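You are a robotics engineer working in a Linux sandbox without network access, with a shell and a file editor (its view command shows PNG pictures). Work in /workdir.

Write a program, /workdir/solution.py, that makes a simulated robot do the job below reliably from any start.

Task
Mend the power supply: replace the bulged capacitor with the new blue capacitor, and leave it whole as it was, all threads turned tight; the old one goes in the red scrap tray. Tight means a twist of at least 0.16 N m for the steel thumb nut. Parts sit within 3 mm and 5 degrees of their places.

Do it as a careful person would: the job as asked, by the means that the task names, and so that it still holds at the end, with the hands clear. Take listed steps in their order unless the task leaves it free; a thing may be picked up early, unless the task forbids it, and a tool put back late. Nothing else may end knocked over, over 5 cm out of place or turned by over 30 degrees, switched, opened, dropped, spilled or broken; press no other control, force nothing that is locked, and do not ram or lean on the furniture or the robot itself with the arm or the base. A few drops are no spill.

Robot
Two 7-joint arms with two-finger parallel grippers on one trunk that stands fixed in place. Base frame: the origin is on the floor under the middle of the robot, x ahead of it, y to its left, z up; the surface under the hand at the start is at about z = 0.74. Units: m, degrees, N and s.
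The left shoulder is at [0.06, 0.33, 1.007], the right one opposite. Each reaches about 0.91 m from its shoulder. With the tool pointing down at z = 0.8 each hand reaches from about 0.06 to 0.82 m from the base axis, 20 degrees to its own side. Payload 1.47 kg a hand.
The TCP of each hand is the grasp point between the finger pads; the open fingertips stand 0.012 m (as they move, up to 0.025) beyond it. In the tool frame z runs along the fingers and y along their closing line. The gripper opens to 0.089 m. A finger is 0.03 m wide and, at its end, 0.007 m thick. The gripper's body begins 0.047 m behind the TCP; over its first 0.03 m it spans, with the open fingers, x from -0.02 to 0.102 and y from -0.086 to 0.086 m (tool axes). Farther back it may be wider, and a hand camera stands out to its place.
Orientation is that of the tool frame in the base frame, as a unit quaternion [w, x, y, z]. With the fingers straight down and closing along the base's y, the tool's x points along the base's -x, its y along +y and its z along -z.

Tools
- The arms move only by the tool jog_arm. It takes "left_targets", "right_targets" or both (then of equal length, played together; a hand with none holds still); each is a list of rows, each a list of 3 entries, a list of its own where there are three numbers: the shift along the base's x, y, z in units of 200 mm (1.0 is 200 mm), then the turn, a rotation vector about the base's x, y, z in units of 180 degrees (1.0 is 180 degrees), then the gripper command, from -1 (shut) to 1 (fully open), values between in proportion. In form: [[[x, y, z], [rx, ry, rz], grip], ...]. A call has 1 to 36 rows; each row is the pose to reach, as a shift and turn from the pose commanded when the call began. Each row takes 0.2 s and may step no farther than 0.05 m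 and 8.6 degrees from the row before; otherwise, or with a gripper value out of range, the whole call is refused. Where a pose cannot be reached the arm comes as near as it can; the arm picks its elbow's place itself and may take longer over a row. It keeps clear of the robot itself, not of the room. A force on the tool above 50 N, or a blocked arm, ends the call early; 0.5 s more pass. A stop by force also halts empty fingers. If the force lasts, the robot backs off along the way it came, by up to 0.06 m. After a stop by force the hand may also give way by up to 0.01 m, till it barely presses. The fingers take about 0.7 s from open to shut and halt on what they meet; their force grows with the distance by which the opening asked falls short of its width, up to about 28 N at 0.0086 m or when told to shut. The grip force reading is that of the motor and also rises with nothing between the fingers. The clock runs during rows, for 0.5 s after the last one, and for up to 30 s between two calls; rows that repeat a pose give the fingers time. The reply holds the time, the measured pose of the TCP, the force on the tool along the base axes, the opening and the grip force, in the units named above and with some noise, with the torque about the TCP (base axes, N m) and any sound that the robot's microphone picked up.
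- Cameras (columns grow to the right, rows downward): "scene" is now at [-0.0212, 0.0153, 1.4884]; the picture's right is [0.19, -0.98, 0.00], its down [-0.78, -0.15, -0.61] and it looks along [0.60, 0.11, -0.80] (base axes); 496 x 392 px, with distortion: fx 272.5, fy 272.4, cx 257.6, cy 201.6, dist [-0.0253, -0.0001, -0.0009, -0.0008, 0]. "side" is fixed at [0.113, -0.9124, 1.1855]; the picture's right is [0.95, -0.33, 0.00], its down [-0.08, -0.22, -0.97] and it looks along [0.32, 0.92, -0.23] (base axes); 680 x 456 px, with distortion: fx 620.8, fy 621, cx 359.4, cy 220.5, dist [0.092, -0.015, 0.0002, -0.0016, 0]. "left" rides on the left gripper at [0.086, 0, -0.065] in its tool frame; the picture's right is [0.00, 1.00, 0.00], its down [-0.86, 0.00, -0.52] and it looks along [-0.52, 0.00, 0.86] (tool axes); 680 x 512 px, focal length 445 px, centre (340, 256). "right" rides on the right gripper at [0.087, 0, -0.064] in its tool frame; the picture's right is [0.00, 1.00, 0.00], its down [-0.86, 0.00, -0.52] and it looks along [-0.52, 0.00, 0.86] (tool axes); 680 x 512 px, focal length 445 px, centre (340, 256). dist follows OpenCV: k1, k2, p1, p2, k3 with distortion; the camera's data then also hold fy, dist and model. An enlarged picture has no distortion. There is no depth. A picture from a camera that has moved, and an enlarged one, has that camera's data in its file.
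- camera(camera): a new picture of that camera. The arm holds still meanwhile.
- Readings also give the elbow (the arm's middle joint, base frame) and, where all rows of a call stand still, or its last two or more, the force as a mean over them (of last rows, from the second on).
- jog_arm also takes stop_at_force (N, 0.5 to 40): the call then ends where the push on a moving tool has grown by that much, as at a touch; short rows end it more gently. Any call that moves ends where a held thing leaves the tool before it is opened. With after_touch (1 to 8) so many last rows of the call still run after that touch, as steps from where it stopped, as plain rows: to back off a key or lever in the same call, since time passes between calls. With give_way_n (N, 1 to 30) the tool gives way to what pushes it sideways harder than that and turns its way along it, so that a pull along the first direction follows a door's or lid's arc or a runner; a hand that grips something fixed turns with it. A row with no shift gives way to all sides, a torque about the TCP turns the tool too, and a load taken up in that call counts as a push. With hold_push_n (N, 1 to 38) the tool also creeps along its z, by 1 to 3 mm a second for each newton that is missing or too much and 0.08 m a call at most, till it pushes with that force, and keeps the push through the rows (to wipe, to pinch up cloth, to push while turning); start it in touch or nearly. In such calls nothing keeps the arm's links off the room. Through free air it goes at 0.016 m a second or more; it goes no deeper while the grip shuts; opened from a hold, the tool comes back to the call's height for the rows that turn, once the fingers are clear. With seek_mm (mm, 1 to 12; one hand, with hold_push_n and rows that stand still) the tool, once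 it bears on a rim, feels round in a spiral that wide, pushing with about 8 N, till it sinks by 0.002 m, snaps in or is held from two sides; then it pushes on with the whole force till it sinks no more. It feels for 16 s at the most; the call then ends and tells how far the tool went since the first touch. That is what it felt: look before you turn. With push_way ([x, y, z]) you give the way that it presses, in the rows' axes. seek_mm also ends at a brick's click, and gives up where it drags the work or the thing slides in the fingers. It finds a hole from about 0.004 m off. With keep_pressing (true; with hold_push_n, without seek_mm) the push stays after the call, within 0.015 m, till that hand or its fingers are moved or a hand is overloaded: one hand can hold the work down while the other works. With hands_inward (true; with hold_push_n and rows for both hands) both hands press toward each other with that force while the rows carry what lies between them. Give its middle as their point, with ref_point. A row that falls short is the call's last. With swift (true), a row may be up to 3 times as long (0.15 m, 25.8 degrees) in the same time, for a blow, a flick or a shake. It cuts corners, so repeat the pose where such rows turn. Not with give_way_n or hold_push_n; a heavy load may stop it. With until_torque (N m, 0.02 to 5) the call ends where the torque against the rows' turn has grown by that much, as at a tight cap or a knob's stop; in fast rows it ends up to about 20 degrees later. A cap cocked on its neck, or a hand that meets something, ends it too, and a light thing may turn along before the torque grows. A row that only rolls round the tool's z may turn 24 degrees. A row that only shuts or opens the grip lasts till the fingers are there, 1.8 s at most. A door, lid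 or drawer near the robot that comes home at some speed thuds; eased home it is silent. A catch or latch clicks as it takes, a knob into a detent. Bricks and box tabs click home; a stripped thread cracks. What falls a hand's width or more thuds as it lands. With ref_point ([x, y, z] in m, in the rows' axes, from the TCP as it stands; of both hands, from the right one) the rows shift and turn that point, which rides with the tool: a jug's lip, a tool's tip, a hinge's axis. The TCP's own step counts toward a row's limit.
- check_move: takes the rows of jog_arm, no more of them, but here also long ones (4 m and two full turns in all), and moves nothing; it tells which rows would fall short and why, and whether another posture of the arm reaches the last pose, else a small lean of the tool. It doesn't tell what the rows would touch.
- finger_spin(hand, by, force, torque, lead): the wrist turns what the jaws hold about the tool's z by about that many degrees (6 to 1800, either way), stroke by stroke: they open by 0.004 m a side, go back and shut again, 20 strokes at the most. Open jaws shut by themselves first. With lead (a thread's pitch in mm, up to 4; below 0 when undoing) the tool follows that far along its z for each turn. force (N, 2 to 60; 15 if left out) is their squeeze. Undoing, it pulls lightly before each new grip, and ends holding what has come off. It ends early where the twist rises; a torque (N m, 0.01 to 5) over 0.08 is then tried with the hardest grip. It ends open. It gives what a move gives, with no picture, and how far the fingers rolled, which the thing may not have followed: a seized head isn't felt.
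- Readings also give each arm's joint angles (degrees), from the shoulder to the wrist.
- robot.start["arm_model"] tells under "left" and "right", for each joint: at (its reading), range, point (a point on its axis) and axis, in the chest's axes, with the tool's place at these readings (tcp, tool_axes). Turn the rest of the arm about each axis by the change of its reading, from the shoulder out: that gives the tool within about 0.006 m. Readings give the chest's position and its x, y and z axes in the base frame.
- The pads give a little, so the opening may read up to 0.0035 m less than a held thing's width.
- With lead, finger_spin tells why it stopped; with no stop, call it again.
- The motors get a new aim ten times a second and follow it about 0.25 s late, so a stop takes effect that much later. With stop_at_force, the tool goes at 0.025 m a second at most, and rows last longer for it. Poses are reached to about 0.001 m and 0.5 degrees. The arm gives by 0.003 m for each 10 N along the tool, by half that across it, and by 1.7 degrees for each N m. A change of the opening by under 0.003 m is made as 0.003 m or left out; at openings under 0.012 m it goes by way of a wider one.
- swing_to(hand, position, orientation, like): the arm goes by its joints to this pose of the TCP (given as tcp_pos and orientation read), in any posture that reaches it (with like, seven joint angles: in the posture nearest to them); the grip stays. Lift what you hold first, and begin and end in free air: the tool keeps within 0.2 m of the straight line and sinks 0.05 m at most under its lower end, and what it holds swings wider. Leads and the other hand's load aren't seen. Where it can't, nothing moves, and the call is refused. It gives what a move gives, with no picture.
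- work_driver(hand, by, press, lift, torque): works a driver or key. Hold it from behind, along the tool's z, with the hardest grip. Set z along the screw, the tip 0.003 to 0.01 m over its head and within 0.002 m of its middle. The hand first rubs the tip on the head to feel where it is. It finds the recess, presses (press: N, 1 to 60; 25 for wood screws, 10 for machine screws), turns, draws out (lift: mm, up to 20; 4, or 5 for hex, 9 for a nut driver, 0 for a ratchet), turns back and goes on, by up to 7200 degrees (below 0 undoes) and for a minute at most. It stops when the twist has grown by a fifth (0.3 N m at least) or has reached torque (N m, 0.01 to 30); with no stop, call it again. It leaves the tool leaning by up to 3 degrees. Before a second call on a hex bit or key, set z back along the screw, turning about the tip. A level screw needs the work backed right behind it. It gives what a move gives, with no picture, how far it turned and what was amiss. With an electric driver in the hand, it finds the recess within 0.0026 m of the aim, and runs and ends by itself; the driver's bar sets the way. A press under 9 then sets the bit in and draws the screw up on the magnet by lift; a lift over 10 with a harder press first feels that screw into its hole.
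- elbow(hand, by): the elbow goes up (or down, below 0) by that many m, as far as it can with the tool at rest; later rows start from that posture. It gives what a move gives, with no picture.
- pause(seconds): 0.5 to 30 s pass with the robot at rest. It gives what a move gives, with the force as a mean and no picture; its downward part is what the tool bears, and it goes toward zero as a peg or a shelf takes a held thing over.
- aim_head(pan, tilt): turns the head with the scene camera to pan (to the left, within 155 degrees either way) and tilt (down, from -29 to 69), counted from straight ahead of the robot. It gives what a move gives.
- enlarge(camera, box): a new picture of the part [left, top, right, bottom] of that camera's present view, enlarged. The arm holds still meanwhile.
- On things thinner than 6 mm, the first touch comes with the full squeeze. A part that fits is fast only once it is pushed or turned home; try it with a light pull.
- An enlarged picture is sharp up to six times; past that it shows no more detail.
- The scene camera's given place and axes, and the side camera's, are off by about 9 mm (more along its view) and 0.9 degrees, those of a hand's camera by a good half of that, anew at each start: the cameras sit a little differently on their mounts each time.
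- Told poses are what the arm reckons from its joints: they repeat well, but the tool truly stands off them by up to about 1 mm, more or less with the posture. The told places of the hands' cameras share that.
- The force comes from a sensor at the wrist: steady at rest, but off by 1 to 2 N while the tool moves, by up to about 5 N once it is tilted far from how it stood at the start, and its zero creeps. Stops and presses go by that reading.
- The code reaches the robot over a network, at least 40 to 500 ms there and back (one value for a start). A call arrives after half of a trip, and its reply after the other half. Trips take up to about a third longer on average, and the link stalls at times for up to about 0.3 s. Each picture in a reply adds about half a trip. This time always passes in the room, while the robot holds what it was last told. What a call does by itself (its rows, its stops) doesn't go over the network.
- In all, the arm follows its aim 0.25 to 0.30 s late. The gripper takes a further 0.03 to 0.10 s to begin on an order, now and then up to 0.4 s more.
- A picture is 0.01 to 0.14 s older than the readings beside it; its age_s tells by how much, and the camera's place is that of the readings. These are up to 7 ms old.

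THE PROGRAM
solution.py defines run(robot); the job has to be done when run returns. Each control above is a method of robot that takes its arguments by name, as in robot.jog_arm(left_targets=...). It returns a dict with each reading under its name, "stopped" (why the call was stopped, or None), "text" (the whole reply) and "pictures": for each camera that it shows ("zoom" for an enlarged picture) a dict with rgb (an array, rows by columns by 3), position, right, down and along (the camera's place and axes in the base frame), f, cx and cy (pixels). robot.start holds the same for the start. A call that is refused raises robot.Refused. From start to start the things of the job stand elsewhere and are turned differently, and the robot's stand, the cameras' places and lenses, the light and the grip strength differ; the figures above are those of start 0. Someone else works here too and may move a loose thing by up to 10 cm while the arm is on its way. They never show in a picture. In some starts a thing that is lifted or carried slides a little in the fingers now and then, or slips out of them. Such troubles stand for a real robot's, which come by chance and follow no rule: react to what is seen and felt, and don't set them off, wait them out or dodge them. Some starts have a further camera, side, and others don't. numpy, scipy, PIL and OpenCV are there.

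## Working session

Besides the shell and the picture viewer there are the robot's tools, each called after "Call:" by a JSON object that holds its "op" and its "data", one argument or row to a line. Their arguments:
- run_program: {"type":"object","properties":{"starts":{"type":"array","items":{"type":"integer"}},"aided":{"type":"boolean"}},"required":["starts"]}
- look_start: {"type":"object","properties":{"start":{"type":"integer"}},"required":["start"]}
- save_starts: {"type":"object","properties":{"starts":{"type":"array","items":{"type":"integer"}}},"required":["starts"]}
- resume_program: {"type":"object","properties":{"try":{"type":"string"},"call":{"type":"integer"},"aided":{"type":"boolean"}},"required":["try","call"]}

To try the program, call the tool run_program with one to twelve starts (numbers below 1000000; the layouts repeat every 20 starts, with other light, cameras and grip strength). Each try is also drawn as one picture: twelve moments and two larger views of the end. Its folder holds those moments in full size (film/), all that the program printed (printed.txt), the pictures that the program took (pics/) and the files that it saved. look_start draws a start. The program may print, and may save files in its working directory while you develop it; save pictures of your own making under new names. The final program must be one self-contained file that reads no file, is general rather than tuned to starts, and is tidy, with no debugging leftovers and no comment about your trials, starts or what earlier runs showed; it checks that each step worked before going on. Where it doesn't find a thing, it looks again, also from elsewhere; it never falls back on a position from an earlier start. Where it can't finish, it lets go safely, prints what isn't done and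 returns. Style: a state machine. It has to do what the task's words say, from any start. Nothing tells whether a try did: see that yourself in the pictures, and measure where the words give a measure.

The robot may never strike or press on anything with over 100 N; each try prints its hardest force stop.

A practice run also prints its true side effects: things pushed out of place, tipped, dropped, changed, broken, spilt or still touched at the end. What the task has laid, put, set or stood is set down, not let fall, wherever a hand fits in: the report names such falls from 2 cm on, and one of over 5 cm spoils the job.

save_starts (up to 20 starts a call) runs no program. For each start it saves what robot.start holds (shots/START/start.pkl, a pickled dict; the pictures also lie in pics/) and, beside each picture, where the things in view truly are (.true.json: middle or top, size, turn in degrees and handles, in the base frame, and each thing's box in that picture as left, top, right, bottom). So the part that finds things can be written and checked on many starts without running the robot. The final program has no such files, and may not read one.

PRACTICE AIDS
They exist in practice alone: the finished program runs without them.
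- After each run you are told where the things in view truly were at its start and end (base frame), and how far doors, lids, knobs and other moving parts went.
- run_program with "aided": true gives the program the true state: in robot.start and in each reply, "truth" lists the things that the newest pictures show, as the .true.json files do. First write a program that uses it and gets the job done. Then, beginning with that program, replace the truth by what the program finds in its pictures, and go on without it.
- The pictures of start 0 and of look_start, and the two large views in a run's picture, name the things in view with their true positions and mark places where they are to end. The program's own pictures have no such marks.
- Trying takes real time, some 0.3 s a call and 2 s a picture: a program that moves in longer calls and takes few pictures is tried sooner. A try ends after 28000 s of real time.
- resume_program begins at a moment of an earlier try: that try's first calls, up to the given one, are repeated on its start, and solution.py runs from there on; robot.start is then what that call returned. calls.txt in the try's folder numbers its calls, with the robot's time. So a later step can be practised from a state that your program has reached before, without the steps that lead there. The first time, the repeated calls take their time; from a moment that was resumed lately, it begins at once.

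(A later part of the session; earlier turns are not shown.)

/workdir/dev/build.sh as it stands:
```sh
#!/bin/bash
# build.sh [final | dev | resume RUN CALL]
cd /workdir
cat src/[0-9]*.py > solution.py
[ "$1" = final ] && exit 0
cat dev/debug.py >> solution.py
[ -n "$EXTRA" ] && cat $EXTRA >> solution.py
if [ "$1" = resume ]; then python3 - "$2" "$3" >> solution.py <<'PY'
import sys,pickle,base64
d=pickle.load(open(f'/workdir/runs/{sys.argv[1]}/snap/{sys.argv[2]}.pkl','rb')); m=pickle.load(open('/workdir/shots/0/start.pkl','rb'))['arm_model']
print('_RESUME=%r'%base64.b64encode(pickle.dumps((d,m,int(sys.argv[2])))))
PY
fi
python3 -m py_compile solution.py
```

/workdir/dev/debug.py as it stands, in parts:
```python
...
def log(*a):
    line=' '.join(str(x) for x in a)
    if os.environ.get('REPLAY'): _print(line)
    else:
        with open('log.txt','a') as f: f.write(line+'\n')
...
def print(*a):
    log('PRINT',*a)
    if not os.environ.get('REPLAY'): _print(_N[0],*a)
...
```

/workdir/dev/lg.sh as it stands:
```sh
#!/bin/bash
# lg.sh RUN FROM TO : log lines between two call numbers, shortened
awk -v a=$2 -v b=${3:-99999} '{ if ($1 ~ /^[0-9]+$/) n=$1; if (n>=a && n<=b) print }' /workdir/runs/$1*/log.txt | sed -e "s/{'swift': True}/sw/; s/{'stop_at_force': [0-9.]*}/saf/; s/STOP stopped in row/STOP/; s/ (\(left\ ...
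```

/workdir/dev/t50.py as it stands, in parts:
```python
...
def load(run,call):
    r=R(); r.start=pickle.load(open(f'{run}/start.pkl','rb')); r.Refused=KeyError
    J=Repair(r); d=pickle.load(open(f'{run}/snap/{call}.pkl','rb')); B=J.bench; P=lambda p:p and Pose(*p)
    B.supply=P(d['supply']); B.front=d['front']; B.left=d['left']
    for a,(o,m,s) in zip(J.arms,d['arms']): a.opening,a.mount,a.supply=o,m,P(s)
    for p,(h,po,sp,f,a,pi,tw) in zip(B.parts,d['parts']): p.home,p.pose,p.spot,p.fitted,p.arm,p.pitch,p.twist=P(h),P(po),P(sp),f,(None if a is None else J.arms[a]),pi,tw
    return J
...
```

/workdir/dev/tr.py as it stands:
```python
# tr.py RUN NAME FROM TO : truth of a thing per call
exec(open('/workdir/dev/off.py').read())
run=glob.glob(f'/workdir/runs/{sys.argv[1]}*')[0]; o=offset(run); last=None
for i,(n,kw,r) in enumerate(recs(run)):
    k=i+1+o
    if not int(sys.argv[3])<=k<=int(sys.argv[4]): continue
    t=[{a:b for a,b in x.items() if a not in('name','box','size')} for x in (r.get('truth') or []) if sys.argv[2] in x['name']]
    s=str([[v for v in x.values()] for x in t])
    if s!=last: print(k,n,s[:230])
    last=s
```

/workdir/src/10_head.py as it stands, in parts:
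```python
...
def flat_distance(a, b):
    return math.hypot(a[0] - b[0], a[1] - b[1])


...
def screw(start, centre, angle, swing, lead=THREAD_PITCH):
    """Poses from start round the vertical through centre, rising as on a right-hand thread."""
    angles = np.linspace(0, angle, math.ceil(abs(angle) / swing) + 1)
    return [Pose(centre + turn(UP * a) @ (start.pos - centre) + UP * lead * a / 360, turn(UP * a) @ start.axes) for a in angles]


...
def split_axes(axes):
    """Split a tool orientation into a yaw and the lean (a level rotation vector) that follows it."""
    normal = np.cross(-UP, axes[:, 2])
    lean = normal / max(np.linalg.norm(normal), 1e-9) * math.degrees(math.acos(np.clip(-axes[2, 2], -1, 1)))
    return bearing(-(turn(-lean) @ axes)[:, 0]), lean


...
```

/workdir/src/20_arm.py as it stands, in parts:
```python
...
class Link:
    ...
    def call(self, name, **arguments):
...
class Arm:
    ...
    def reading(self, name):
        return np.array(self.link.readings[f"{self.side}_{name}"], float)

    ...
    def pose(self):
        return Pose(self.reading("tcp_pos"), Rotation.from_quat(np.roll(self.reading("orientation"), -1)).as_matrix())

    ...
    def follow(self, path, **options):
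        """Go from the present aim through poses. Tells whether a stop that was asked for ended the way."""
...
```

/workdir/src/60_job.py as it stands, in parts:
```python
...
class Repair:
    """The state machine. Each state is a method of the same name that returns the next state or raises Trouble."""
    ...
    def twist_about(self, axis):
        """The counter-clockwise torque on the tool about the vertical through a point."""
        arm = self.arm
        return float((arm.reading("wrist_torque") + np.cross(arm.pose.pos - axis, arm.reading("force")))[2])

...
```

```bash
cd /workdir && W=170 dev/lg.sh 051_start33 245 280 | grep -v "  fit"; echo; W=170 dev/lg.sh 051_start33 294 353 | grep -v " fit"
```

```text
 245 t=571.9 r n=4 d=[0. 0. 2.] r=0.0 p=[ 0.4945 -0.0173 0.8825] y=85.9 l=[-0.3 0.2] F=[1.3, 1.1, -5.5] Tz=-0.03 w=0.023 g=28.2 J7=131 
== tighten right thumb nut (call 245, t=572)
 246 t=576.1 r n=15 d=[-0.5 -0.4 -2.3] r=259.9 sw p=[ 0.4936 -0.0179 0.8826] y=-14.1 l=[ 0.1 -0.2] F=[0.1, 0.4, -0.6] Tz=-0.02 w=0.0353 g=0.1 J7=-118 
 247 t=580.1 r n=14 d=[ 0.2 -0. -0.7] r=260.0 {'until_torque': 0.1} p=[ 0.4945 -0.018 0.8824] y=85.2 l=[ 0.2 -0. ] F=[4.4, 0.9, -0.7] Tz=0.01 w=0.0241 g=27.4 J7=131 
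 248 t=584.4 r n=15 d=[-0.1 0.1 0.1] r=260.0 sw p=[ 0.4937 -0.0176 0.8817] y=-14.4 l=[-0.1 -0.2] F=[0.2, -0.1, -0.3] Tz=-0.01 w=0.0356 g=0.1 J7=-119 
 249 t=588.2 r n=14 d=[ 0.1 -0.1 -0.7] r=260.0 {'until_torque': 0.1} p=[ 0.4942 -0.0183 0.8813] y=85.4 l=[ 0.2 -0.1] F=[3.3, 0.5, -0.7] Tz=0.02 w=0.0241 g=28.3 J7=131 
 250 t=592.2 r n=16 d=[0. 0.1 0.1] r=260.0 sw p=[ 0.4935 -0.0177 0.8814] y=-14.1 l=[ 0.2 -0.1] F=[0.0, 0.1, -0.5] Tz=-0.01 w=0.0356 g=0.1 J7=-120 
 251 t=596.6 r n=14 d=[ 0.1 -0.1 -0.7] r=260.0 {'until_torque': 0.1} p=[ 0.4944 -0.0182 0.8807] y=85.8 l=[-0.1 0.1] F=[1.7, -2.9, -0.7] Tz=-0.01 w=0.023 g=27.7 J7=130 
 252 t=600.4 r n=15 d=[-0. 0.1 0. ] r=260.0 sw p=[ 0.493 -0.0168 0.881 ] y=-14.1 l=[-0. -0.3] F=[-0.2, 0.3, -0.8] Tz=-0.02 w=0.0353 g=0.0 J7=-119 
 253 t=604.4 r n=14 d=[ 0.1 -0.4 -0.7] r=260.0 {'until_torque': 0.1} p=[ 0.4943 -0.0188 0.8805] y=85.4 l=[-0.1 0.1] F=[2.1, -2.3, -0.7] Tz=0.01 w=0.0238 g=28.2 J7=130 
 254 t=609.0 r n=15 d=[ 0.1 0.2 -0. ] r=260.0 sw p=[ 0.4944 -0.0181 0.8801] y=-14.4 l=[ 0.2 -0.3] F=[0.0, 0.0, -0.8] Tz=-0.01 w=0.0356 g=0.1 J7=-119 
 255 t=612.8 r n=14 d=[-0. 0.2 -0.7] r=260.0 {'until_torque': 0.1} p=[ 0.4946 -0.0177 0.8796] y=85.5 l=[-0.2 0. ] F=[-0.4, 0.5, -0.9] Tz=0.0 w=0.0241 g=28.2 J7=130 
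 256 t=616.8 r n=16 d=[-0.2 -0.1 -0. ] r=260.1 sw p=[ 0.4939 -0.0185 0.8785] y=-14.1 l=[-0.1 -0.2] F=[-0.2, 0.0, -0.8] Tz=-0.02 w=0.036 g=0.0 J7=-119 
 257 t=621.0 r n=14 d=[ 0.2 0.2 -0.7] r=260.0 {'until_torque': 0.1} p=[ 0.4943 -0.0185 0.8791] y=85.4 l=[-0. -0.2] F=[1.6, -1.0, 1.5] Tz=-0.02 w=0.023 g=28.1 J7=131 
 258 t=625.0 r n=16 d=[-0.2 0.2 0.1] r=260.1 sw p=[ 0.4934 -0.0173 0.8786] y=-14.0 l=[ 0.1 -0.2] F=[0.3, 0.2, -0.6] Tz=-0.01 w=0.0356 g=0.0 J7=-119 
 259 t=628.5 r n=14 d=[ 0.1 -0.2 -0.7] r=260.0 {'until_torque': 0.1} p=[ 0.4945 -0.0184 0.878 ] y=85.4 l=[-0.2 0. ] F=[1.6, -1.4, -0.9] Tz=-0.01 w=0.0238 g=28.0 J7=130 
 260 t=632.5 r n=16 d=[-0.1 0.2 0.1] r=260.0 sw p=[ 0.4941 -0.0179 0.8778] y=-13.9 l=[-0.1 0. ] F=[0.5, -0.1, -0.9] Tz=-0.01 w=0.0356 g=0.1 J7=-120 
 261 t=635.2 r n=14 d=[ 0. 0.1 -0.7] r=260.0 {'until_torque': 0.1} p=[ 0.4946 -0.0168 0.8777] y=-101.3 l=[0.3 0.1] F=[-0.2, 0.6, -0.8] Tz=-0.1 w=0.0241 g=27.5 J7=-37 STOP
 262 t=636.4 r n=3 d=[ 0.1 -0. -0. ] r=3.5 p=[ 0.4946 -0.0168 0.8777] y=-104.3 l=[0.3 0.1] F=[-0.2, 0.5, -0.8] Tz=0.03 w=0.0241 g=28.3 J7=-34 
 263 t=637.6 r n=3 d=[ 0.1 -0. -0. ] r=3.5 p=[ 0.4947 -0.0168 0.8777] y=-108.0 l=[0.2 0.1] F=[0.2, 0.2, -0.7] Tz=0.06 w=0.0241 g=27.4 J7=-30 
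 264 t=638.8 r n=3 d=[ 0. -0. -0.] r=3.5 p=[ 0.4947 -0.0168 0.8777] y=-111.5 l=[0.3 0. ] F=[1.3, 0.1, -0.9] Tz=0.08 w=0.0241 g=28.3 J7=-27 
 265 t=640.0 r n=3 d=[ 0. -0. -0.] r=3.5 p=[ 0.4948 -0.0168 0.8777] y=-115.0 l=[0.2 0.1] F=[0.4, 0.1, -1.1] Tz=0.07 w=0.0241 g=28.5 J7=-24 
 266 t=641.2 r n=3 d=[ 0. -0.1 -0. ] r=3.5 p=[ 0.495 -0.0168 0.8776] y=-118.5 l=[0.3 0. ] F=[0.0, 0.1, -0.8] Tz=0.06 w=0.0238 g=27.3 J7=-20 
 267 t=642.4 r n=3 d=[ 0. -0.1 -0. ] r=3.5 p=[ 0.495 -0.0168 0.8775] y=-121.7 l=[0.3 0. ] F=[0.2, 0.2, -1.0] Tz=0.09 w=0.0238 g=27.9 J7=-17 
 268 t=643.5 r n=3 d=[ 0. -0.1 -0. ] r=3.5 p=[ 0.4951 -0.0167 0.8773] y=-125.2 l=[0.3 0. ] F=[0.8, 0.4, -0.8] Tz=0.07 w=0.023 g=27.7 J7=-14 
 269 t=644.7 r n=3 d=[ 0. -0.1 -0. ] r=3.5 p=[ 0.4951 -0.0169 0.8773] y=-128.6 l=[ 0.4 -0.2] F=[2.9, 1.7, -0.9] Tz=0.09 w=0.023 g=28.3 J7=-11 
 270 t=645.9 r n=3 d=[ 0. -0.1 -0. ] r=3.5 p=[ 0.4951 -0.017 0.8773] y=-132.4 l=[ 0.4 -0.1] F=[2.6, 2.2, -1.0] Tz=0.15 w=0.023 g=27.9 J7=-7 
 271 t=647.1 r n=3 d=[ 0. -0.1 -0. ] r=3.5 p=[ 0.495 -0.0172 0.8772] y=-135.6 l=[ 0.5 -0. ] F=[3.5, 1.7, -1.2] Tz=0.14 w=0.023 g=27.7 J7=-4 
 272 t=648.3 r n=3 d=[ 0. -0.1 -0. ] r=3.5 p=[ 0.495 -0.0173 0.8772] y=-139.1 l=[ 0.5 -0.1] F=[1.8, 0.9, -1.0] Tz=0.17 w=0.023 g=27.7 J7=-1 
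 273 t=650.3 r n=3 d=[ 0. -0.1 -0. ] r=3.5 p=[ 0.495 -0.0173 0.8772] y=-142.7 l=[ 0.5 -0.1] F=[-0.7, -0.9, -0.9] Tz=0.16 w=0.023 g=28.4 J7=3 
 274 t=652.3 r n=3 d=[ 0. -0.1 -0. ] r=3.5 p=[ 0.4951 -0.0173 0.8775] y=-146.3 l=[0.4 0.1] F=[0.9, 0.1, -1.1] Tz=0.09 w=0.023 g=27.8 J7=6 
 275 t=653.5 r n=3 d=[ 0. -0.1 -0. ] r=3.5 p=[ 0.495 -0.0175 0.8775] y=-149.6 l=[ 0.4 -0. ] F=[0.8, 1.0, -3.0] Tz=0.35 w=0.0238 g=27.9 J7=9 
 276 t=655.3 r n=1 d=[0. 0. 0.] r=0.0 p=[ 0.4947 -0.0175 0.8778] y=-150.1 l=[0.4 0.1] F=[0.0, 0.2, -1.0] Tz=-0.01 w=0.0292 g=0.1 J7=10 
 277 t=656.3 r n=1 d=[0. 0. 0.] r=0.0 p=[ 0.4947 -0.0175 0.8778] y=-150.1 l=[0.4 0.1] F=[0.0, 0.2, -1.1] Tz=-0.01 w=0.0371 g=0.0 J7=10 
 278 t=657.9 r n=5 d=[-0. -0.2 65. ] r=0.0 p=[ 0.494 -0.0181 0.9431] y=-150.1 l=[0.5 0. ] F=[0.3, -0.1, -1.1] Tz=-0.02 w=0.0371 g=0.0 J7=9 
 279 t=659.2 r n=1 d=[ -0.9 0.1 -29.5] r=5.6 sw p=[ 0.4933 -0.018 0.9125] y=-144.4 l=[-0.1 0.1] F=[0.2, 0.1, -1.0] Tz=-0.02 w=0.0346 g=0.2 J7=4 
 280 camera 'right'
 fit NUT pic280 r=0.01 [ 0.4939 -0.0178 0.8654] d=[-0. -0.2 0.4] yaw=-89.94 sup=0.83 seen=1.00 tint=1.00 OK 0.1s
== fetch left thumb nut (call 280, t=659)

 294 t=692.2 l n=4 d=[0. 0. 2.] r=0.0 p=[0.4955 0.1464 0.8828] y=27.1 l=[0.1 0. ] F=[-2.1, -0.1, -5.9] Tz=0.01 w=0.023 g=27.9 J7=-127 
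== tighten left thumb nut (call 294, t=692)
 295 t=697.1 l n=16 d=[ 0.5 0.2 -1.8] r=260.1 sw p=[0.4976 0.1461 0.8842] y=-72.4 l=[ 0.1 -0.1] F=[-0.1, -0.5, 0.4] Tz=0.0 w=0.0353 g=0.0 J7=132 
 296 t=701.5 l n=14 d=[-0.6 0.9 -0.7] r=260.0 {'until_torque': 0.1} p=[0.4961 0.1469 0.8822] y=27.3 l=[-0.2 0.2] F=[-2.3, -1.9, -0.1] Tz=0.03 w=0.0238 g=27.8 J7=-127 
 297 t=705.4 l n=15 d=[-0.1 -0.7 -0.4] r=259.9 sw p=[0.4973 0.1461 0.8823] y=-72.8 l=[-0.1 0.1] F=[0.3, -0.1, 0.2] Tz=0.01 w=0.0356 g=0.0 J7=131 
 298 t=709.2 l n=14 d=[-0.3 0.6 -0.7] r=260.0 {'until_torque': 0.1} p=[0.4954 0.1461 0.8817] y=26.9 l=[-0.1 0.2] F=[-4.1, -2.0, 0.9] Tz=0.01 w=0.0241 g=28.2 J7=-128 
 299 t=713.4 l n=15 d=[-0.1 -0.4 0.1] r=260.0 sw p=[0.4961 0.1467 0.8819] y=-72.5 l=[-0.1 0.1] F=[0.2, -0.1, 0.0] Tz=0.0 w=0.0356 g=0.2 J7=131 
 300 t=717.0 l n=14 d=[-0.1 0. -0.7] r=260.0 {'until_torque': 0.1} p=[0.4953 0.1463 0.8812] y=27.2 l=[-0.2 0.2] F=[-2.2, -1.1, 1.1] Tz=0.03 w=0.023 g=27.7 J7=-128 
 301 t=720.8 l n=15 d=[ 0. -0. -0.] r=259.9 sw p=[0.4962 0.1464 0.8812] y=-72.8 l=[0. 0.3] F=[0.4, 0.1, -0.5] Tz=0.0 w=0.0353 g=0.0 J7=130 
 302 t=724.8 l n=14 d=[-0. 0.1 -0.7] r=260.0 {'until_torque': 0.1} p=[0.4953 0.1463 0.8801] y=27.1 l=[-0.2 0.3] F=[-2.6, -1.3, 0.3] Tz=0.03 w=0.0238 g=28.1 J7=-128 
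 303 t=728.6 l n=15 d=[-0. -0.1 -0. ] r=260.0 sw p=[0.4968 0.1463 0.881 ] y=-72.6 l=[0.1 0.2] F=[0.3, -0.2, 0.0] Tz=0.01 w=0.0356 g=0.1 J7=131 
 304 t=732.2 l n=14 d=[-0.1 0.3 -0.7] r=260.0 {'until_torque': 0.1} p=[0.4956 0.1463 0.8797] y=26.8 l=[-0. 0.1] F=[-2.6, -2.1, 0.5] Tz=0.0 w=0.0241 g=28.1 J7=-128 
 305 t=736.0 l n=15 d=[-0. -0.2 -0.1] r=260.0 sw p=[0.496 0.1462 0.8798] y=-72.8 l=[-0.1 0.1] F=[0.3, 0.0, 0.2] Tz=0.0 w=0.0356 g=0.1 J7=130 
 306 t=740.6 l n=14 d=[ 0.1 0.1 -0.7] r=260.0 {'until_torque': 0.1} p=[0.495 0.1462 0.879 ] y=27.1 l=[-0.1 -0.1] F=[-3.1, -1.1, 0.9] Tz=0.01 w=0.023 g=27.6 J7=-128 
 307 t=744.6 l n=16 d=[-0.1 -0. -0. ] r=260.0 sw p=[0.496 0.1464 0.8788] y=-72.8 l=[-0. 0.2] F=[0.2, -0.2, -0.3] Tz=0.01 w=0.0353 g=0.2 J7=130 
 308 t=748.2 l n=14 d=[ 0. 0.1 -0.7] r=260.0 {'until_torque': 0.1} p=[0.4952 0.146 0.8778] y=26.8 l=[0.1 0.1] F=[-1.8, -1.8, 0.0] Tz=0.02 w=0.0238 g=27.9 J7=-128 
 309 t=752.0 l n=15 d=[-0. -0. 0.] r=260.0 sw p=[0.4969 0.1469 0.8783] y=-72.8 l=[-0.1 0.1] F=[0.2, -0.2, -0.3] Tz=0.0 w=0.0356 g=0.0 J7=130 
 310 t=754.4 l n=14 d=[-0.3 0.1 -0.7] r=260.0 {'until_torque': 0.1} p=[0.4951 0.1462 0.8779] y=-167.0 l=[-0. 0.1] F=[-0.3, -0.4, 0.0] Tz=-0.07 w=0.0241 g=27.6 J7=37 STOP 
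 311 t=755.6 l n=3 d=[-0. 0.1 -0. ] r=3.5 p=[0.4951 0.1462 0.8779] y=-170.0 l=[-0. 0.1] F=[0.6, -0.3, -0.1] Tz=0.06 w=0.0241 g=27.7 J7=34 
 312 t=756.8 l n=3 d=[-0. 0.1 -0. ] r=3.5 p=[0.4951 0.1461 0.8779] y=-173.5 l=[-0. 0.1] F=[0.1, -0.3, 0.0] Tz=0.04 w=0.0241 g=28.0 J7=30 
 313 t=757.9 l n=3 d=[-0. 0.1 -0. ] r=3.5 p=[0.4951 0.1461 0.8779] y=-177.0 l=[-0. 0.1] F=[0.6, -0.4, 0.3] Tz=0.1 w=0.0241 g=28.1 J7=27 
 314 t=759.1 l n=3 d=[-0. 0.1 -0. ] r=3.5 p=[0.4951 0.1461 0.8779] y=179.5 l=[0. 0.1] F=[0.4, -0.3, -0.3] Tz=0.14 w=0.0241 g=28.0 J7=24 
 315 t=760.3 l n=3 d=[-0. 0.1 -0. ] r=3.5 p=[0.4951 0.1461 0.8777] y=176.1 l=[0. 0.1] F=[0.3, -0.2, -0.2] Tz=0.07 w=0.0238 g=27.4 J7=20 
 316 t=761.5 l n=3 d=[-0. 0.1 -0. ] r=3.5 p=[0.4948 0.1462 0.8776] y=172.3 l=[ 0. -0.] F=[0.7, -2.3, -0.5] Tz=0.08 w=0.0238 g=28.1 J7=16 
 317 t=762.7 l n=3 d=[-0. 0.1 -0. ] r=3.5 p=[0.4953 0.146 0.8776] y=168.7 l=[0.1 0.3] F=[1.7, -3.0, -0.1] Tz=0.12 w=0.023 g=27.7 J7=13 
 318 t=763.9 l n=3 d=[-0. 0.1 -0. ] r=3.5 p=[0.495 0.1462 0.8776] y=165.3 l=[0. 0.2] F=[1.5, -2.7, -0.4] Tz=0.16 w=0.023 g=27.8 J7=10 
 319 t=765.1 l n=3 d=[-0. 0.1 -0. ] r=3.5 p=[0.4951 0.1462 0.8776] y=161.9 l=[0. 0.2] F=[-0.2, -3.6, -0.4] Tz=0.13 w=0.023 g=27.8 J7=6 
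 320 t=766.3 l n=3 d=[-0. 0.1 -0. ] r=3.5 p=[0.4952 0.1461 0.8776] y=158.5 l=[-0.1 0.1] F=[-0.3, -3.8, -0.1] Tz=0.2 w=0.023 g=28.0 J7=3 
 321 t=767.5 l n=3 d=[-0. 0.1 -0. ] r=3.5 p=[0.4953 0.1461 0.8776] y=155.0 l=[-0.1 0.1] F=[0.3, -3.2, 0.0] Tz=0.22 w=0.023 g=27.9 J7=-1 
 322 t=768.7 l n=3 d=[-0. 0.1 -0. ] r=3.5 p=[0.4951 0.1461 0.8775] y=151.6 l=[0.1 0.1] F=[0.5, -3.1, -0.5] Tz=0.22 w=0.0238 g=27.7 J7=-4 
 323 t=769.9 l n=3 d=[ 0. 0.1 -0. ] r=3.5 p=[0.4952 0.1461 0.8775] y=148.3 l=[0. 0.1] F=[-0.2, -3.6, -0.7] Tz=0.19 w=0.0238 g=27.9 J7=-7 
 324 t=771.1 l n=3 d=[ 0. 0.1 -0. ] r=3.5 p=[0.4951 0.1462 0.8775] y=144.7 l=[-0.1 0.1] F=[-1.1, -3.6, -0.1] Tz=0.15 w=0.0238 g=27.8 J7=-11 
 325 t=772.3 l n=3 d=[ 0. 0.1 -0. ] r=3.5 p=[0.4949 0.1463 0.8775] y=141.0 l=[-0. -0.1] F=[-0.6, -3.2, -0.4] Tz=0.21 w=0.0241 g=27.6 J7=-15 
 326 t=773.5 l n=3 d=[ 0. 0.1 -0. ] r=3.5 p=[0.4947 0.1465 0.8774] y=137.4 l=[-0.1 0. ] F=[-0.5, -2.9, 0.0] Tz=0.13 w=0.0241 g=27.7 J7=-18 
 327 t=776.3 l n=10 d=[ 1. -0.2 0.3] r=149.7 sw p=[0.4964 0.1477 0.878 ] y=-72.9 l=[-0.1 0.1] F=[0.6, -0.4, 0.0] Tz=0.0 w=0.0356 g=0.0 J7=130 
 328 t=777.7 l n=14 d=[-0.3 -0.2 -0.7] r=260.0 {'until_torque': 0.1} p=[0.4951 0.1469 0.8773] y=-73.7 l=[-0.2 0.1] F=[0.7, -0.3, 0.0] Tz=-0.16 w=0.0241 g=27.8 J7=129 STOP
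 329 t=778.9 l n=3 d=[ 0. 0. -0.] r=3.5 p=[0.4952 0.1467 0.8773] y=-76.8 l=[-0.1 0.2] F=[0.1, -0.9, -0.5] Tz=0.1 w=0.0238 g=28.1 J7=126 
 330 t=780.1 l n=3 d=[ 0. 0. -0.] r=3.5 p=[0.4952 0.1468 0.8772] y=-80.3 l=[-0.1 0.1] F=[-0.1, 0.0, -0.2] Tz=0.1 w=0.0238 g=27.5 J7=123 
 331 t=781.3 l n=3 d=[ 0. 0. -0.] r=3.5 p=[0.4952 0.1468 0.8772] y=-83.8 l=[-0.2 -0. ] F=[0.1, -0.4, 0.1] Tz=0.1 w=0.023 g=28.0 J7=119 
 332 t=782.5 l n=3 d=[ 0. 0. -0.] r=3.5 p=[0.4953 0.1469 0.8772] y=-87.2 l=[-0.2 -0. ] F=[-0.4, 0.1, 0.4] Tz=0.17 w=0.023 g=27.7 J7=116 
 333 t=783.7 l n=3 d=[ 0. 0. -0.] r=3.5 p=[0.4953 0.1471 0.8772] y=-90.6 l=[-0.2 0. ] F=[-0.7, 0.7, 0.7] Tz=0.17 w=0.023 g=28.0 J7=113 
 334 t=784.9 l n=3 d=[ 0. 0. -0.] r=3.5 p=[0.4954 0.1472 0.8772] y=-94.2 l=[ 0. -0.] F=[1.9, -0.7, -0.3] Tz=0.2 w=0.0238 g=27.9 J7=109 
 335 t=786.0 l n=3 d=[ 0. 0. -0.] r=3.5 p=[0.4955 0.1472 0.8772] y=-97.7 l=[ 0. -0.] F=[1.8, -0.8, -0.5] Tz=0.19 w=0.0238 g=27.6 J7=106 
 336 t=787.2 l n=3 d=[ 0. 0. -0.] r=3.5 p=[0.4955 0.1473 0.8772] y=-101.2 l=[-0. -0.2] F=[3.5, 0.6, -0.2] Tz=0.15 w=0.0241 g=28.0 J7=102 
 337 t=788.5 l n=3 d=[ 0. 0. -0.] r=3.5 p=[0.4956 0.1472 0.8771] y=-105.0 l=[-0.2 0. ] F=[4.4, 0.6, -0.2] Tz=0.08 w=0.0241 g=27.5 J7=98 
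 338 t=789.6 l n=3 d=[ 0. 0. -0.] r=3.5 p=[0.4956 0.1473 0.8772] y=-108.3 l=[-0.2 0. ] F=[4.2, 0.5, -0.4] Tz=0.08 w=0.0241 g=28.1 J7=95 
 339 t=790.8 l n=3 d=[ 0. 0. -0.] r=3.5 p=[0.4954 0.1468 0.8773] y=-111.4 l=[-0.1 -0.1] F=[4.7, -0.3, -0.5] Tz=0.14 w=0.0241 g=28.1 J7=92 
 340 t=792.0 l n=3 d=[ 0. 0. -0.] r=3.5 p=[0.4951 0.1464 0.8773] y=-115.3 l=[-0.3 0.3] F=[0.3, -0.5, -0.3] Tz=0.06 w=0.0238 g=27.4 J7=88 
 341 t=793.2 l n=3 d=[ 0. 0. -0.] r=3.5 p=[0.4954 0.1469 0.8773] y=-119.0 l=[-0.1 0.2] F=[2.9, -1.8, -0.6] Tz=0.07 w=0.0238 g=26.9 J7=84 
 342 t=794.4 l n=3 d=[ 0. 0. -0.] r=3.5 p=[0.4959 0.1472 0.8774] y=-122.5 l=[-0.1 0.1] F=[2.8, 0.0, -0.5] Tz=0.1 w=0.023 g=27.7 J7=81 
 343 t=795.6 l n=3 d=[ 0. 0. -0.] r=3.5 p=[0.4953 0.1464 0.8773] y=-125.7 l=[-0.1 -0.1] F=[2.1, 0.2, -0.7] Tz=0.18 w=0.023 g=27.5 J7=78 
 344 t=796.8 l n=3 d=[ 0. 0. -0.] r=3.5 p=[0.4955 0.1467 0.8773] y=-129.1 l=[-0. -0.3] F=[3.0, -1.4, -0.1] Tz=0.21 w=0.023 g=27.9 J7=75 
 345 t=798.6 l n=5 d=[ 0.4 -0.4 0.9] r=56.5 sw p=[0.4955 0.1468 0.8788] y=-72.9 l=[-0.1 0.4] F=[0.4, -0.5, -0.4] Tz=-0.01 w=0.0353 g=0.1 J7=130 
 346 t=800.0 l n=14 d=[ 0.1 -0.1 -0.7] r=260.0 {'until_torque': 0.1} p=[0.4952 0.1467 0.8778] y=-73.4 l=[-0.1 0.4] F=[0.9, -0.5, 0.0] Tz=-0.09 w=0.0238 g=27.4 J7=130 STOP
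 347 t=801.9 l n=3 d=[ 0. 0. -0.] r=3.5 p=[0.4951 0.1467 0.8776] y=-76.1 l=[-0. 0.3] F=[1.1, -0.9, -1.4] Tz=0.2 w=0.0238 g=27.8 J7=127 
 348 t=803.1 l n=3 d=[ 0. 0. -0.] r=3.5 p=[0.4951 0.1469 0.8775] y=-79.6 l=[0.1 0.2] F=[-0.1, 0.1, -2.3] Tz=0.23 w=0.0241 g=28.1 J7=124 
 349 t=804.9 l n=1 d=[0. 0. 0.] r=0.0 p=[0.4951 0.1469 0.8783] y=-80.1 l=[-0. 0.3] F=[0.3, -0.1, -0.5] Tz=0.01 w=0.0295 g=0.1 J7=123 
 350 t=805.9 l n=1 d=[0. 0. 0.] r=0.0 p=[0.495 0.1469 0.8783] y=-80.1 l=[-0. 0.3] F=[0.2, 0.0, -0.4] Tz=0.0 w=0.0374 g=0.0 J7=123 
 351 t=807.5 l n=5 d=[ 0.2 0. 65. ] r=0.0 p=[0.4946 0.1469 0.9432] y=-80.1 l=[0.1 0.2] F=[0.3, -0.3, -0.5] Tz=0.0 w=0.0374 g=0.2 J7=123 
 352 t=809.8 l n=8 d=[ 0.8 -0.2 -29.7] r=122.9 sw p=[0.496 0.1467 0.9138] y=156.8 l=[0.2 0.2] F=[0.2, 0.0, -0.5] Tz=-0.01 w=0.0349 g=0.0 J7=0 
 353 camera 'left'
== inspect (call 353, t=810)
== check_tray (call 353, t=810)
```

```bash
cd /workdir && W=170 dev/lg.sh 051_start32 116 140 | grep -v " fit"; echo;  W=170 dev/lg.sh 051_start32 250 275 | grep -v " fit"; python3 dev/tr.py 051_start32 nut 118 135 | tail -12;  python3 dev/tr.py 051_start32 nut 254 270 | tail -12
```

```text
 116 t=375.2 r n=18 d=[ 4. -8. 2.3] r=110.0 p=[ 0.7144 -0.0216 0.886 ] y=-99.4 l=[14. -2.1] F=[1.3, 3.3, -2.9] Tz=-0.02 w=0.0239 g=28.1 J7=-56 
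 117 t=378.4 r n=8 d=[-4. 8.1 -2.2] r=109.9 sw p=[ 0.7104 -0.0136 0.8865] y=150.7 l=[ -7. -12.5] F=[-0.2, 0.0, -0.3] Tz=-0.01 w=0.036 g=0.2 J7=60 
 118 t=383.1 r n=18 d=[ 3.9 -8.2 2.3] r=110.0 p=[ 0.7146 -0.0216 0.8864] y=-99.1 l=[13.8 -2.1] F=[2.4, 3.1, -2.9] Tz=-0.04 w=0.0236 g=27.0 J7=-56 
 119 t=386.4 r n=8 d=[-3.8 8.2 -2. ] r=110.0 sw p=[ 0.7104 -0.0143 0.8861] y=150.5 l=[ -6.7 -11.9] F=[-0.1, -0.3, -0.1] Tz=-0.01 w=0.0356 g=0.0 J7=60 
 120 t=391.3 r n=18 d=[ 4. -8. 2.3] r=110.0 p=[ 0.7147 -0.0217 0.8882] y=-99.6 l=[13.7 -2.3] F=[-0.2, 0.0, -0.5] Tz=-0.02 w=0.0236 g=27.9 J7=-56 
 121 t=393.8 r n=8 d=[0. 0. 8.] r=0.0 saf p=[ 0.7147 -0.0218 0.8968] y=-99.6 l=[13.6 -2.4] F=[-0.2, 0.0, -0.4] Tz=-0.02 w=0.0236 g=27.7 J7=-56 
== park right thumb nut (call 121, t=394)
 122 t=396.3 r n=18 d=[ -36.3 -215.8 -101.9] r=20.4 {'swift': False} p=[ 0.7052 -0.0824 0.8999] y=-110.5 l=[12.8 -4.7] F=[-0.4, 0.0, 0.4] Tz=-0.03 w=0.0 g=22.2 J7=-49 STO
PRINT park: the load left the right hand
== recover right thumb nut (call 122, t=396)
 123 t=397.6 r n=1 d=[0. 0. 0.] r=0.0 p=[ 0.7051 -0.0822 0.8996] y=-110.3 l=[12.8 -4.7] F=[-0.2, -0.2, 0.0] Tz=-0.02 w=0.0059 g=0.0 J7=-49 
 124 t=398.9 r n=1 d=[0. 0. 0.] r=0.0 p=[ 0.7051 -0.0822 0.8996] y=-110.3 l=[12.8 -4.7] F=[-0.1, -0.2, 0.0] Tz=-0.01 w=0.014 g=0.0 J7=-49 
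 125 t=400.9 r n=5 d=[-2.6 -7.1 64.1] r=0.0 p=[ 0.7022 -0.0897 0.9627] y=-110.3 l=[12.8 -4.5] F=[0.0, -0.3, 0.0] Tz=-0.02 w=0.014 g=0.0 J7=-49 
== search right thumb nut (call 125, t=401)
 126 t=403.4 r n=6 d=[-38.4 22.1 46.9] r=87.6 sw p=[ 0.6636 -0.0668 1.0102] y=-23.7 l=[0.2 0.2] F=[-0.4, -0.2, 0.0] Tz=-0.01 w=0.0887 g=0.1 J7=-125 
 127 camera 'right'
 128 t=408.3 r n=17 d=[ 18.3 -46.9 -0.1] r=270.0 sw p=[ 0.6822 -0.1138 1.0107] y=65.9 l=[ 0.1 -0.1] F=[0.1, -0.1, 0.2] Tz=-0.01 w=0.0887 g=0.0 J7=130 
 129 camera 'right'
== review (call 129, t=408)
 130 t=440.6 r n=4 d=[ -25.2 -152.7 -0.2] r=12.7 sw p=[ 0.6567 -0.2665 1.0099] y=53.5 l=[ 0.2 -0.2] F=[-0.4, 0.2, 0.0] Tz=-0.02 w=0.0887 g=0.1 J7=128 
 131 camera 'right'
 132 t=443.3 r n=6 d=[50.4 7.5 0. ] r=90.0 sw p=[ 0.7077 -0.2596 1.0112] y=143.5 l=[-0.1 -0.1] F=[-0.2, -0.3, 0.2] Tz=-0.02 w=0.0887 g=0.0 J7=42 
 133 camera 'right'
== lift_off cover (call 133, t=443)
 134 t=454.1 r n=11 d=[-377.4 -180.8 66.8] r=14.3 sw p=[ 0.331 -0.4404 1.0779] y=157.9 l=[0. 0.2] F=[-0.2, -0.2, 0.0] Tz=-0.02 w=0.0887 g=0.0 J7=9 
 135 t=457.8 l n=14 d=[ 335.6 -405.3 -161.4] r=67.1 sw p=[0.6673 0.0345 0.9169] y=135.2 l=[ 0.3 -0.1] F=[0.3, 0.1, 0.9] Tz=0.0 w=0.07 g=0.0 J7=-15 
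 136 camera 'left'
 137 t=463.6 l n=11 d=[ -1.8 0.5 -65.3] r=0.2 saf p=[0.6645 0.0351 0.8507] y=135.2 l=[ 0.2 -0.1] F=[0.0, 0.4, 0.3] Tz=0.02 w=0.07 g=0.1 J7=-14 
 138 t=466.4 l n=1 d=[0. 0. 0.] r=0.0 p=[0.6645 0.0347 0.8512] y=135.2 l=[-0. -0.1] F=[-0.6, 1.0, 0.7] Tz=0.02 w=0.056 g=28.0 J7=-14 
 139 t=469.4 l n=10 d=[ 0. 0. 77.] r=0.0 p=[0.6632 0.035 0.9274] y=135.2 l=[-0. -0.1] F=[-0.1, 0.4, -1.5] Tz=0.01 w=0.056 g=27.9 J7=-15 
== park cover (call 139, t=469)
 140 t=473.6 l n=12 d=[ -47.8 -137.9 -102.4] r=14.8 {'swift': False} p=[ 0.6159 -0.1025 0.8267] y=120.4 l=[-0.3 -0.2] F=[0.0, 0.2, -1.2] Tz=0.01 w=0.056 g=27.5 J7=-17 

 250 camera 'left'
== fetch right thumb nut (call 250, t=720)
 251 t=725.4 l n=14 d=[-335.8 405.1 161.2] r=67.0 sw p=[0.3305 0.4391 1.0771] y=-157.9 l=[-0.1 0.1] F=[-0.1, 0.3, 0.4] Tz=0.01 w=0.0704 g=0.1 J7=6 
 252 t=729.9 r n=14 d=[ 357.3 343.8 -244.9] r=90.9 sw p=[ 0.6878 -0.0963 0.833 ] y=-126.8 l=[ 43.9 -32.8] F=[-0.2, -0.3, 0.0] Tz=-0.02 w=0.038 g=0.0 J7=-126 
 253 camera 'right'
 254 t=741.5 r n=12 d=[ 1.5 -1.8 -70.1] r=1.1 saf p=[ 0.6893 -0.0986 0.7661] y=-127.8 l=[ 43.2 -33.6] F=[-0.4, -0.1, 0.5] Tz=-0.05 w=0.038 g=0.1 J7=-134 STOP 12
 255 t=742.6 r n=1 d=[0. 0. 1.] r=0.0 p=[ 0.6891 -0.099 0.767 ] y=-127.8 l=[ 43.2 -33.6] F=[-0.4, 0.1, -0.1] Tz=-0.07 w=0.038 g=0.0 J7=-134 
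 256 t=744.2 r n=1 d=[0. 0. 0.] r=0.0 p=[ 0.6892 -0.0989 0.7671] y=-127.8 l=[ 43.2 -33.6] F=[-0.5, 0.1, 0.0] Tz=-0.06 w=0.0236 g=28.0 J7=-134 
 257 t=745.7 r n=3 d=[ 0. 0. 20.] r=0.0 p=[ 0.6892 -0.0989 0.7869] y=-127.9 l=[ 43.1 -33.7] F=[-0.5, -0.1, -0.6] Tz=-0.07 w=0.0236 g=27.7 J7=-132 
== park right thumb nut (call 257, t=746)
 258 t=751.1 r n=29 d=[ -12.8 -149.1 5.3] r=163.8 {'swift': False} p=[ 0.6821 -0.1836 0.7923] y=143.0 l=[ 38. -20.1] F=[-0.5, 0.4, -0.4] Tz=-0.09 w=0.0 g=22.7 J7=-19 STOP
PRINT park: the load left the right hand
== recover right thumb nut (call 258, t=751)
 259 t=752.4 r n=1 d=[0. 0. 0.] r=0.0 p=[ 0.6821 -0.1834 0.7922] y=142.9 l=[ 37.8 -20. ] F=[-0.4, 0.1, 0.0] Tz=-0.06 w=0.0059 g=0.0 J7=-19 
 260 t=753.8 r n=1 d=[0. 0. 0.] r=0.0 p=[ 0.6821 -0.1834 0.7922] y=142.9 l=[ 37.8 -20. ] F=[-0.4, 0.1, -0.1] Tz=-0.06 w=0.014 g=0.1 J7=-19 
 261 t=755.6 r n=5 d=[-10.2 -19.3 56.4] r=0.0 p=[ 0.6716 -0.2029 0.8488] y=142.9 l=[ 37.8 -20.1] F=[-0.7, 0.0, 0.0] Tz=-0.09 w=0.014 g=0.1 J7=-14 
== search right thumb nut (call 261, t=756)
 262 t=757.7 r n=5 d=[ 11.5 -2. 161.2] r=67.5 sw p=[ 0.6834 -0.2046 1.0102] y=89.5 l=[ 0.2 -0.1] F=[-0.3, 0.2, 0.1] Tz=-0.02 w=0.0884 g=0.1 J7=89 
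 263 camera 'right'
 264 t=762.2 r n=14 d=[-17.5 67.2 -0.1] r=210.0 sw p=[ 0.6655 -0.1377 1.0097] y=-60.4 l=[ 0.1 -0.1] F=[-0.5, -0.2, -0.1] Tz=-0.02 w=0.0884 g=0.1 J7=-104 
 265 camera 'right'
== review (call 265, t=762)
 266 t=778.4 r n=2 d=[ -3.1 -77.1 0.1] r=6.9 sw p=[ 0.6627 -0.2139 1.0098] y=-67.3 l=[-0.1 -0.2] F=[-0.2, 0.0, -0.1] Tz=-0.01 w=0.0884 g=0.1 J7=-105 
 267 camera 'right'
 268 t=783.7 r n=14 d=[ 9.2 -69.1 0. ] r=210.0 sw p=[ 0.672 -0.284 1.01 ] y=82.5 l=[-0.1 -0.1] F=[0.0, 0.3, 0.1] Tz=-0.01 w=0.0884 g=0.0 J7=89 
 269 camera 'right'
== fetch right thumb nut (call 269, t=784)
 270 t=791.9 r n=10 d=[ 54.1 155.2 -175.1] r=147.4 sw p=[ 0.7258 -0.1286 0.8352] y=-129.9 l=[10.9 -9. ] F=[-0.4, 0.6, 0.1] Tz=-0.03 w=0.0373 g=0.0 J7=-47 
 271 camera 'right'
 272 t=797.4 r n=11 d=[ 0.4 -1.4 -65.1] r=0.1 saf p=[ 0.7262 -0.1295 0.7694] y=-130.3 l=[10.9 -9.1] F=[-0.5, 0.1, 0.1] Tz=-0.02 w=0.0373 g=0.1 J7=-50 
 273 t=798.7 r n=1 d=[0. 0. 0.] r=0.0 p=[ 0.7261 -0.1297 0.7693] y=-130.3 l=[10.8 -9.1] F=[-0.5, 0.0, 0.2] Tz=-0.02 w=0.0232 g=27.7 J7=-50 
 274 t=800.2 r n=3 d=[ 0. 0. 20.] r=0.0 p=[ 0.7261 -0.1299 0.7892] y=-130.3 l=[10.8 -9.1] F=[0.1, -0.1, -0.7] Tz=0.0 w=0.0232 g=28.0 J7=-49 
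== start_nut right thumb nut (call 274, t=800)
 275 t=804.9 r n=18 d=[-11.2 108. 113.6] r=30.8 {'swift': False} p=[ 0.7147 -0.0214 0.9023] y=-99.8 l=[14. -2.2] F=[-0.3, -0.1, -0.2] Tz=-0.02 w=0.0232 g=27.4 J7=-63 
118 jog_arm [[[0.584, 0.235, 0.747], 148.0, 0, [0.74, 0.754]], [[0.715, -0.016, 0.864], -111.0, 0, [0.857, 0.871]]]
120 jog_arm [[[0.584, 0.235, 0.747], 148.0, 0, [0.74, 0.754]], [[0.716, -0.016, 0.866], -1.0, 0, [0.859, 0.873]]]
121 jog_arm [[[0.584, 0.235, 0.747], 148.0, 0, [0.74, 0.754]], [[0.716, -0.016, 0.874], -1.0, 0, [0.867, 0.881]]]
122 jog_arm [[[0.584, 0.235, 0.747], 148.0, 0, [0.74, 0.754]], [[0.699, -0.083, 0.752], -37.0, 91, [0.739, 0.766]]]
123 jog_arm [[[0.584, 0.235, 0.747], 148.0, 0, [0.74, 0.754]], [[0.699, -0.083, 0.752], -37.0, 90, [0.739, 0.766]]]
254 jog_arm [[[0.584, 0.235, 0.747], 148.0, 0, [0.74, 0.754]], [[0.699, -0.083, 0.752], -37.0, 90, [0.739, 0.766]]]
256 jog_arm [[[0.584, 0.235, 0.747], 148.0, 0, [0.74, 0.754]], [[0.701, -0.084, 0.752], -37.0, 90, [0.738, 0.765]]]
257 jog_arm [[[0.584, 0.235, 0.747], 148.0, 0, [0.74, 0.754]], [[0.7, -0.084, 0.772], -37.0, 90, [0.758, 0.785]]]
258 jog_arm [[[0.584, 0.235, 0.747], 148.0, 0, [0.74, 0.754]], [[0.73, -0.125, 0.747], -88.0, 0, [0.74, 0.754]]]
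```

```bash
cd /workdir && cat dev/tr.py; cat > dev/t60.py <<'EOF'
import pickle,sys,glob,re,numpy as np
import matplotlib
EOF
python3 dev/t60.py; python3 - <<'EOF'
import pickle
f=open('/workdir/runs/051_start33/rec.pkl','rb'); R=[]
while True:
    try: R.append(pickle.load(f))
    except EOFError: break
n,kw,r=R[274]; print(r['text']); print([t for t in r['truth'] if 'nut' in t['name']])
EOF
```

```text
# tr.py RUN NAME FROM TO : truth of a thing per call
exec(open('/workdir/dev/off.py').read())
run=glob.glob(f'/workdir/runs/{sys.argv[1]}*')[0]; o=offset(run); last=None
for i,(n,kw,r) in enumerate(recs(run)):
    k=i+1+o
    if not int(sys.argv[3])<=k<=int(sys.argv[4]): continue
    t=[{a:b for a,b in x.items() if a not in('name','box','size')} for x in (r.get('truth') or []) if sys.argv[2] in x['name']]
    s=str([[v for v in x.values()] for x in t])
    if s!=last: print(k,n,s[:230])
    last=s
t: 653.5
left_tcp_pos: [0.3297, 0.44, 1.077]
left_orientation: [0.001, 0.981, 0.192, 0.001]
left_force: [0.2, -0.3, 0.4]
left_mean force: [0.11, -0.29, 0.49]
left_wrist_torque: [0.05, 0.02, 0.0]
left_gripper_width: 0.0706
left_gripper_force: 0.1
left_joint angles: [-9.1, -37.3, -9.1, 131.1, -5.5, 85.8, 6.2]
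left_elbow: [-0.076, 0.3171, 1.272]
right_tcp_pos: [0.495, -0.0175, 0.8775]
right_orientation: [-0.003, 0.965, 0.262, 0.001]
right_force: [0.8, 1.0, -3.0]
right_mean force: [2.06, 1.19, -2.97]
right_wrist_torque: [0.0, -0.06, 0.35]
right_gripper_width: 0.0238
right_gripper_force: 27.9
right_joint angles: [20.9, 18.4, 16.1, 109.6, -5.9, 52.6, 9.3]
right_elbow: [0.186, -0.2661, 1.2691]
right joints allow a turn about the tool's z of: [170.0, -220.0]
chest position: [0.0001, 0.0, 1.007]
chest axes: [[1.0, 0.0, -0.0002], [0.0, 1.0, 0.0], [0.0002, 0.0, 1.0]]
head pan, tilt: [29.6, 51.6]
[{'name': 'steel thumb nut', 'centre': [0.425, -0.156, 0.747], 'size': [0.024, 0.024, 0.014], 'yaw': -18.0, 'tilt': 0, 'foot_top_z': [0.74, 0.754]}, {'name': 'steel thumb nut', 'centre': [0.495, -0.017, 0.858], 'size': [0.024, 0.024, 0.014], 'yaw': 109.0, 'tilt': 0, 'foot_top_z': [0.851, 0.865]}]Traceback (most recent call last):
  File "/workdir/dev/t60.py", line 2, in <module>
    import matplotlib
ModuleNotFoundError: No module named 'matplotlib'
```

```bash
cd /workdir && cat > dev/t60.py <<'EOF'
# true nut rotation against torque while tightening
import pickle,sys,glob,re,numpy as np
from scipy.spatial.transform import Rotation as Ro
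def wrap(a,p=360): return (a+p/2)%p-p/2
for run in sorted(sum((glob.glob(f'/workdir/runs/{p}*') for p in sys.argv[1:]),[])):
    f=open(run+'/rec.pkl','rb'); R=[]
    while True:
        try: R.append(pickle.load(f))
        except EOFError: break
    seq=[];cur=None
    for i,(n,kw,r) in enumerate(R):
        if n!='jog_arm': continue
        h='left' if 'left_targets' in kw else 'right'; rows=kw[h+'_targets']
        small=len(rows)==3 and abs(np.linalg.norm(rows[-1][1])*180-3.5)<.3
        stop='until_torque' in kw and r.get('stopped')
        if not(small or stop): continue
        p=np.array(r[h+'_tcp_pos']); t=[x for x in r.get('truth',[]) if 'nut' in x['name'] and np.linalg.norm(np.array(x['centre'][:2])-p[:2])<.03]
        if not t: continue
        c=np.array(t[0]['centre']); tz=(np.array(r[h+'_wrist_torque'])+np.cross(p-c,r[h+'_force']))[2]
        if cur is None or np.linalg.norm(cur[0]-c)>.05: cur=[c,[],h]; seq.append(cur)
        cur[1].append((i+1,stop,t[0]['yaw'],tz))
    for c,s,h in seq:
        y0=s[0][2]; print(run[-11:],h[0],' '.join(('|' if st else '')+f"{-wrap(y-y0):.0f}:{tz*100:.0f}" for _,st,y,tz in s))
EOF
python3 dev/t60.py 051 043
```

```text
043_start22 r |-0:-8 3:10 7:14 10:11 13:7 16:18 18:22 21:20 24:22 26:33
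043_start22 l |-0:-9 3:7 7:8 10:5 13:10 17:19 19:13 22:13 24:23 26:27
043_start24 r |-0:-9 3:9 6:14 10:13 13:18 16:25
043_start24 l |-0:-5 3:4 6:3 10:5 13:10 16:10 19:11 22:14 24:12 26:19 29:23
043_start26 l |-0:-6 3:12 6:7 10:17 13:7 16:11 19:18 21:16 22:14 23:12 23:14 23:18 23:12 23:11 23:8 23:12 24:13 |23:-14 23:17 24:23
043_start26 l |-0:-12 1:17 4:13 7:9 9:28
043_start27 r |-0:-20 2:12 5:13 7:11 10:10 12:11 13:16 13:23
043_start27 l |-0:-4 3:5 7:5 10:8 14:9 17:10 19:11 22:19 24:14 26:12 29:15 31:22 31:18 31:19 32:16 32:7 32:8 |27:-23 27:23
043_start28 r |-0:-5 3:10 6:12 6:8 6:9 9:10 12:12 14:14 17:18 20:17 22:13 25:22 27:27
043_start28 l |-0:-4 3:4 6:5 10:4 13:6 16:10 19:6 21:11 24:13 27:4 29:25
051_start29 r |-0:-7 3:9 6:6 10:14 13:8 13:11 13:8 13:5 13:9 15:13 17:16 20:19 22:28
051_start29 l |-0:-3 3:4 7:5 10:6 14:7 17:12 20:9 22:2 25:13 28:11 30:20 32:26
051_start30 r |-0:-3 2:-1 5:6 6:2 9:10 12:6 14:7 17:13 20:17 23:22 25:15 28:22 30:20 32:28
051_start30 l |-0:-8 3:11 7:6 10:4 12:5 12:8 13:1 14:8 16:7 19:20 21:19 24:18 26:27
051_start31 r |-0:-12 2:12 5:14 8:21 10:16 12:30
051_start31 l |-0:-8 3:11 7:9 10:12 14:15 17:15 19:14 21:15 22:28
051_start32 r |-0:-3 4:5 7:5 10:8 14:9 17:10 21:11 24:11 27:16 30:15 32:23
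051_start32 l |-0:-4 2:6 6:2 9:8 11:7 14:15 17:11 19:22 23:17 25:29
051_start33 r |-0:-10 3:3 7:6 10:8 13:7 14:6 14:9 15:7 17:9 20:15 22:14 25:17 28:16 31:9 33:35
051_start33 l |-0:-7 3:6 6:4 10:10 13:14 13:7 13:8 14:12 15:16 18:13 20:20 22:22 24:22 26:19 27:15 27:21 27:13 |27:-16 27:10 27:10 27:10 27:17 28:17 28:20 28:19 29:15 31:8 35:8 35:14 35:6 36:7 36:10 36:18 36:21 |36:-9 36:20 37:23
051_start34 l |-0:3 4:6 7:8 11:9 14:12 17:14 20:17 22:19 25:17 28:30
051_start34 l |-0:1 4:7 7:7 10:16 14:15 16:19 19:15 22:11 24:13 27:13 29:27
```

```bash
cd /workdir
python3 - <<'EOF'
import pickle,base64
m=pickle.load(open('/workdir/shots/0/start.pkl','rb'))['arm_model']
open('/workdir/dev/x_model.py','w').write('import base64,pickle\n_MODEL=pickle.loads(base64.b64decode(%r))\n'%base64.b64encode(pickle.dumps(m)))
EOF
cat > dev/x_twist0.py <<'EOF'

def run(robot):
    robot.start.setdefault('arm_model',_MODEL)
    J=Repair(robot); arm=J.arm=J.arms[1]; top=np.array([.4946,-.0177,.865]); L=J.link
    def yaw():
        t=[x for x in L.readings['truth'] if 'nut' in x['name'] and flat_distance(x['centre'],top)<.03]
        return t[0]['yaw'] if t else None
    out=[]
    def note(tag,n=3):
        ts=[J.twist_about(top)]
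        for _ in range(n):
            L.call('pause',seconds=.5); ts.append(J.twist_about(top))
        log('X',tag,round(split_axes(arm.pose.axes)[0],1),yaw(),arm.width,np.round(ts,2),arm.reading('force'))
    arm.opening=0.0
    arm.follow(screw(arm.aim,top,-60,20)); note('pre')
    for i in range(44):
        arm.follow(screw(arm.aim,top,-4,4)[1:]*2); note('in',3 if i<28 else 1)
    for i in range(22):
        arm.follow(screw(arm.aim,top,4,4)[1:]*2); note('out',1)
EOF
cat dev/x_model.py dev/x_twist0.py > dev/x_tmp.py; EXTRA=dev/x_tmp.py dev/build.sh dev
```

```text
(no output)
```

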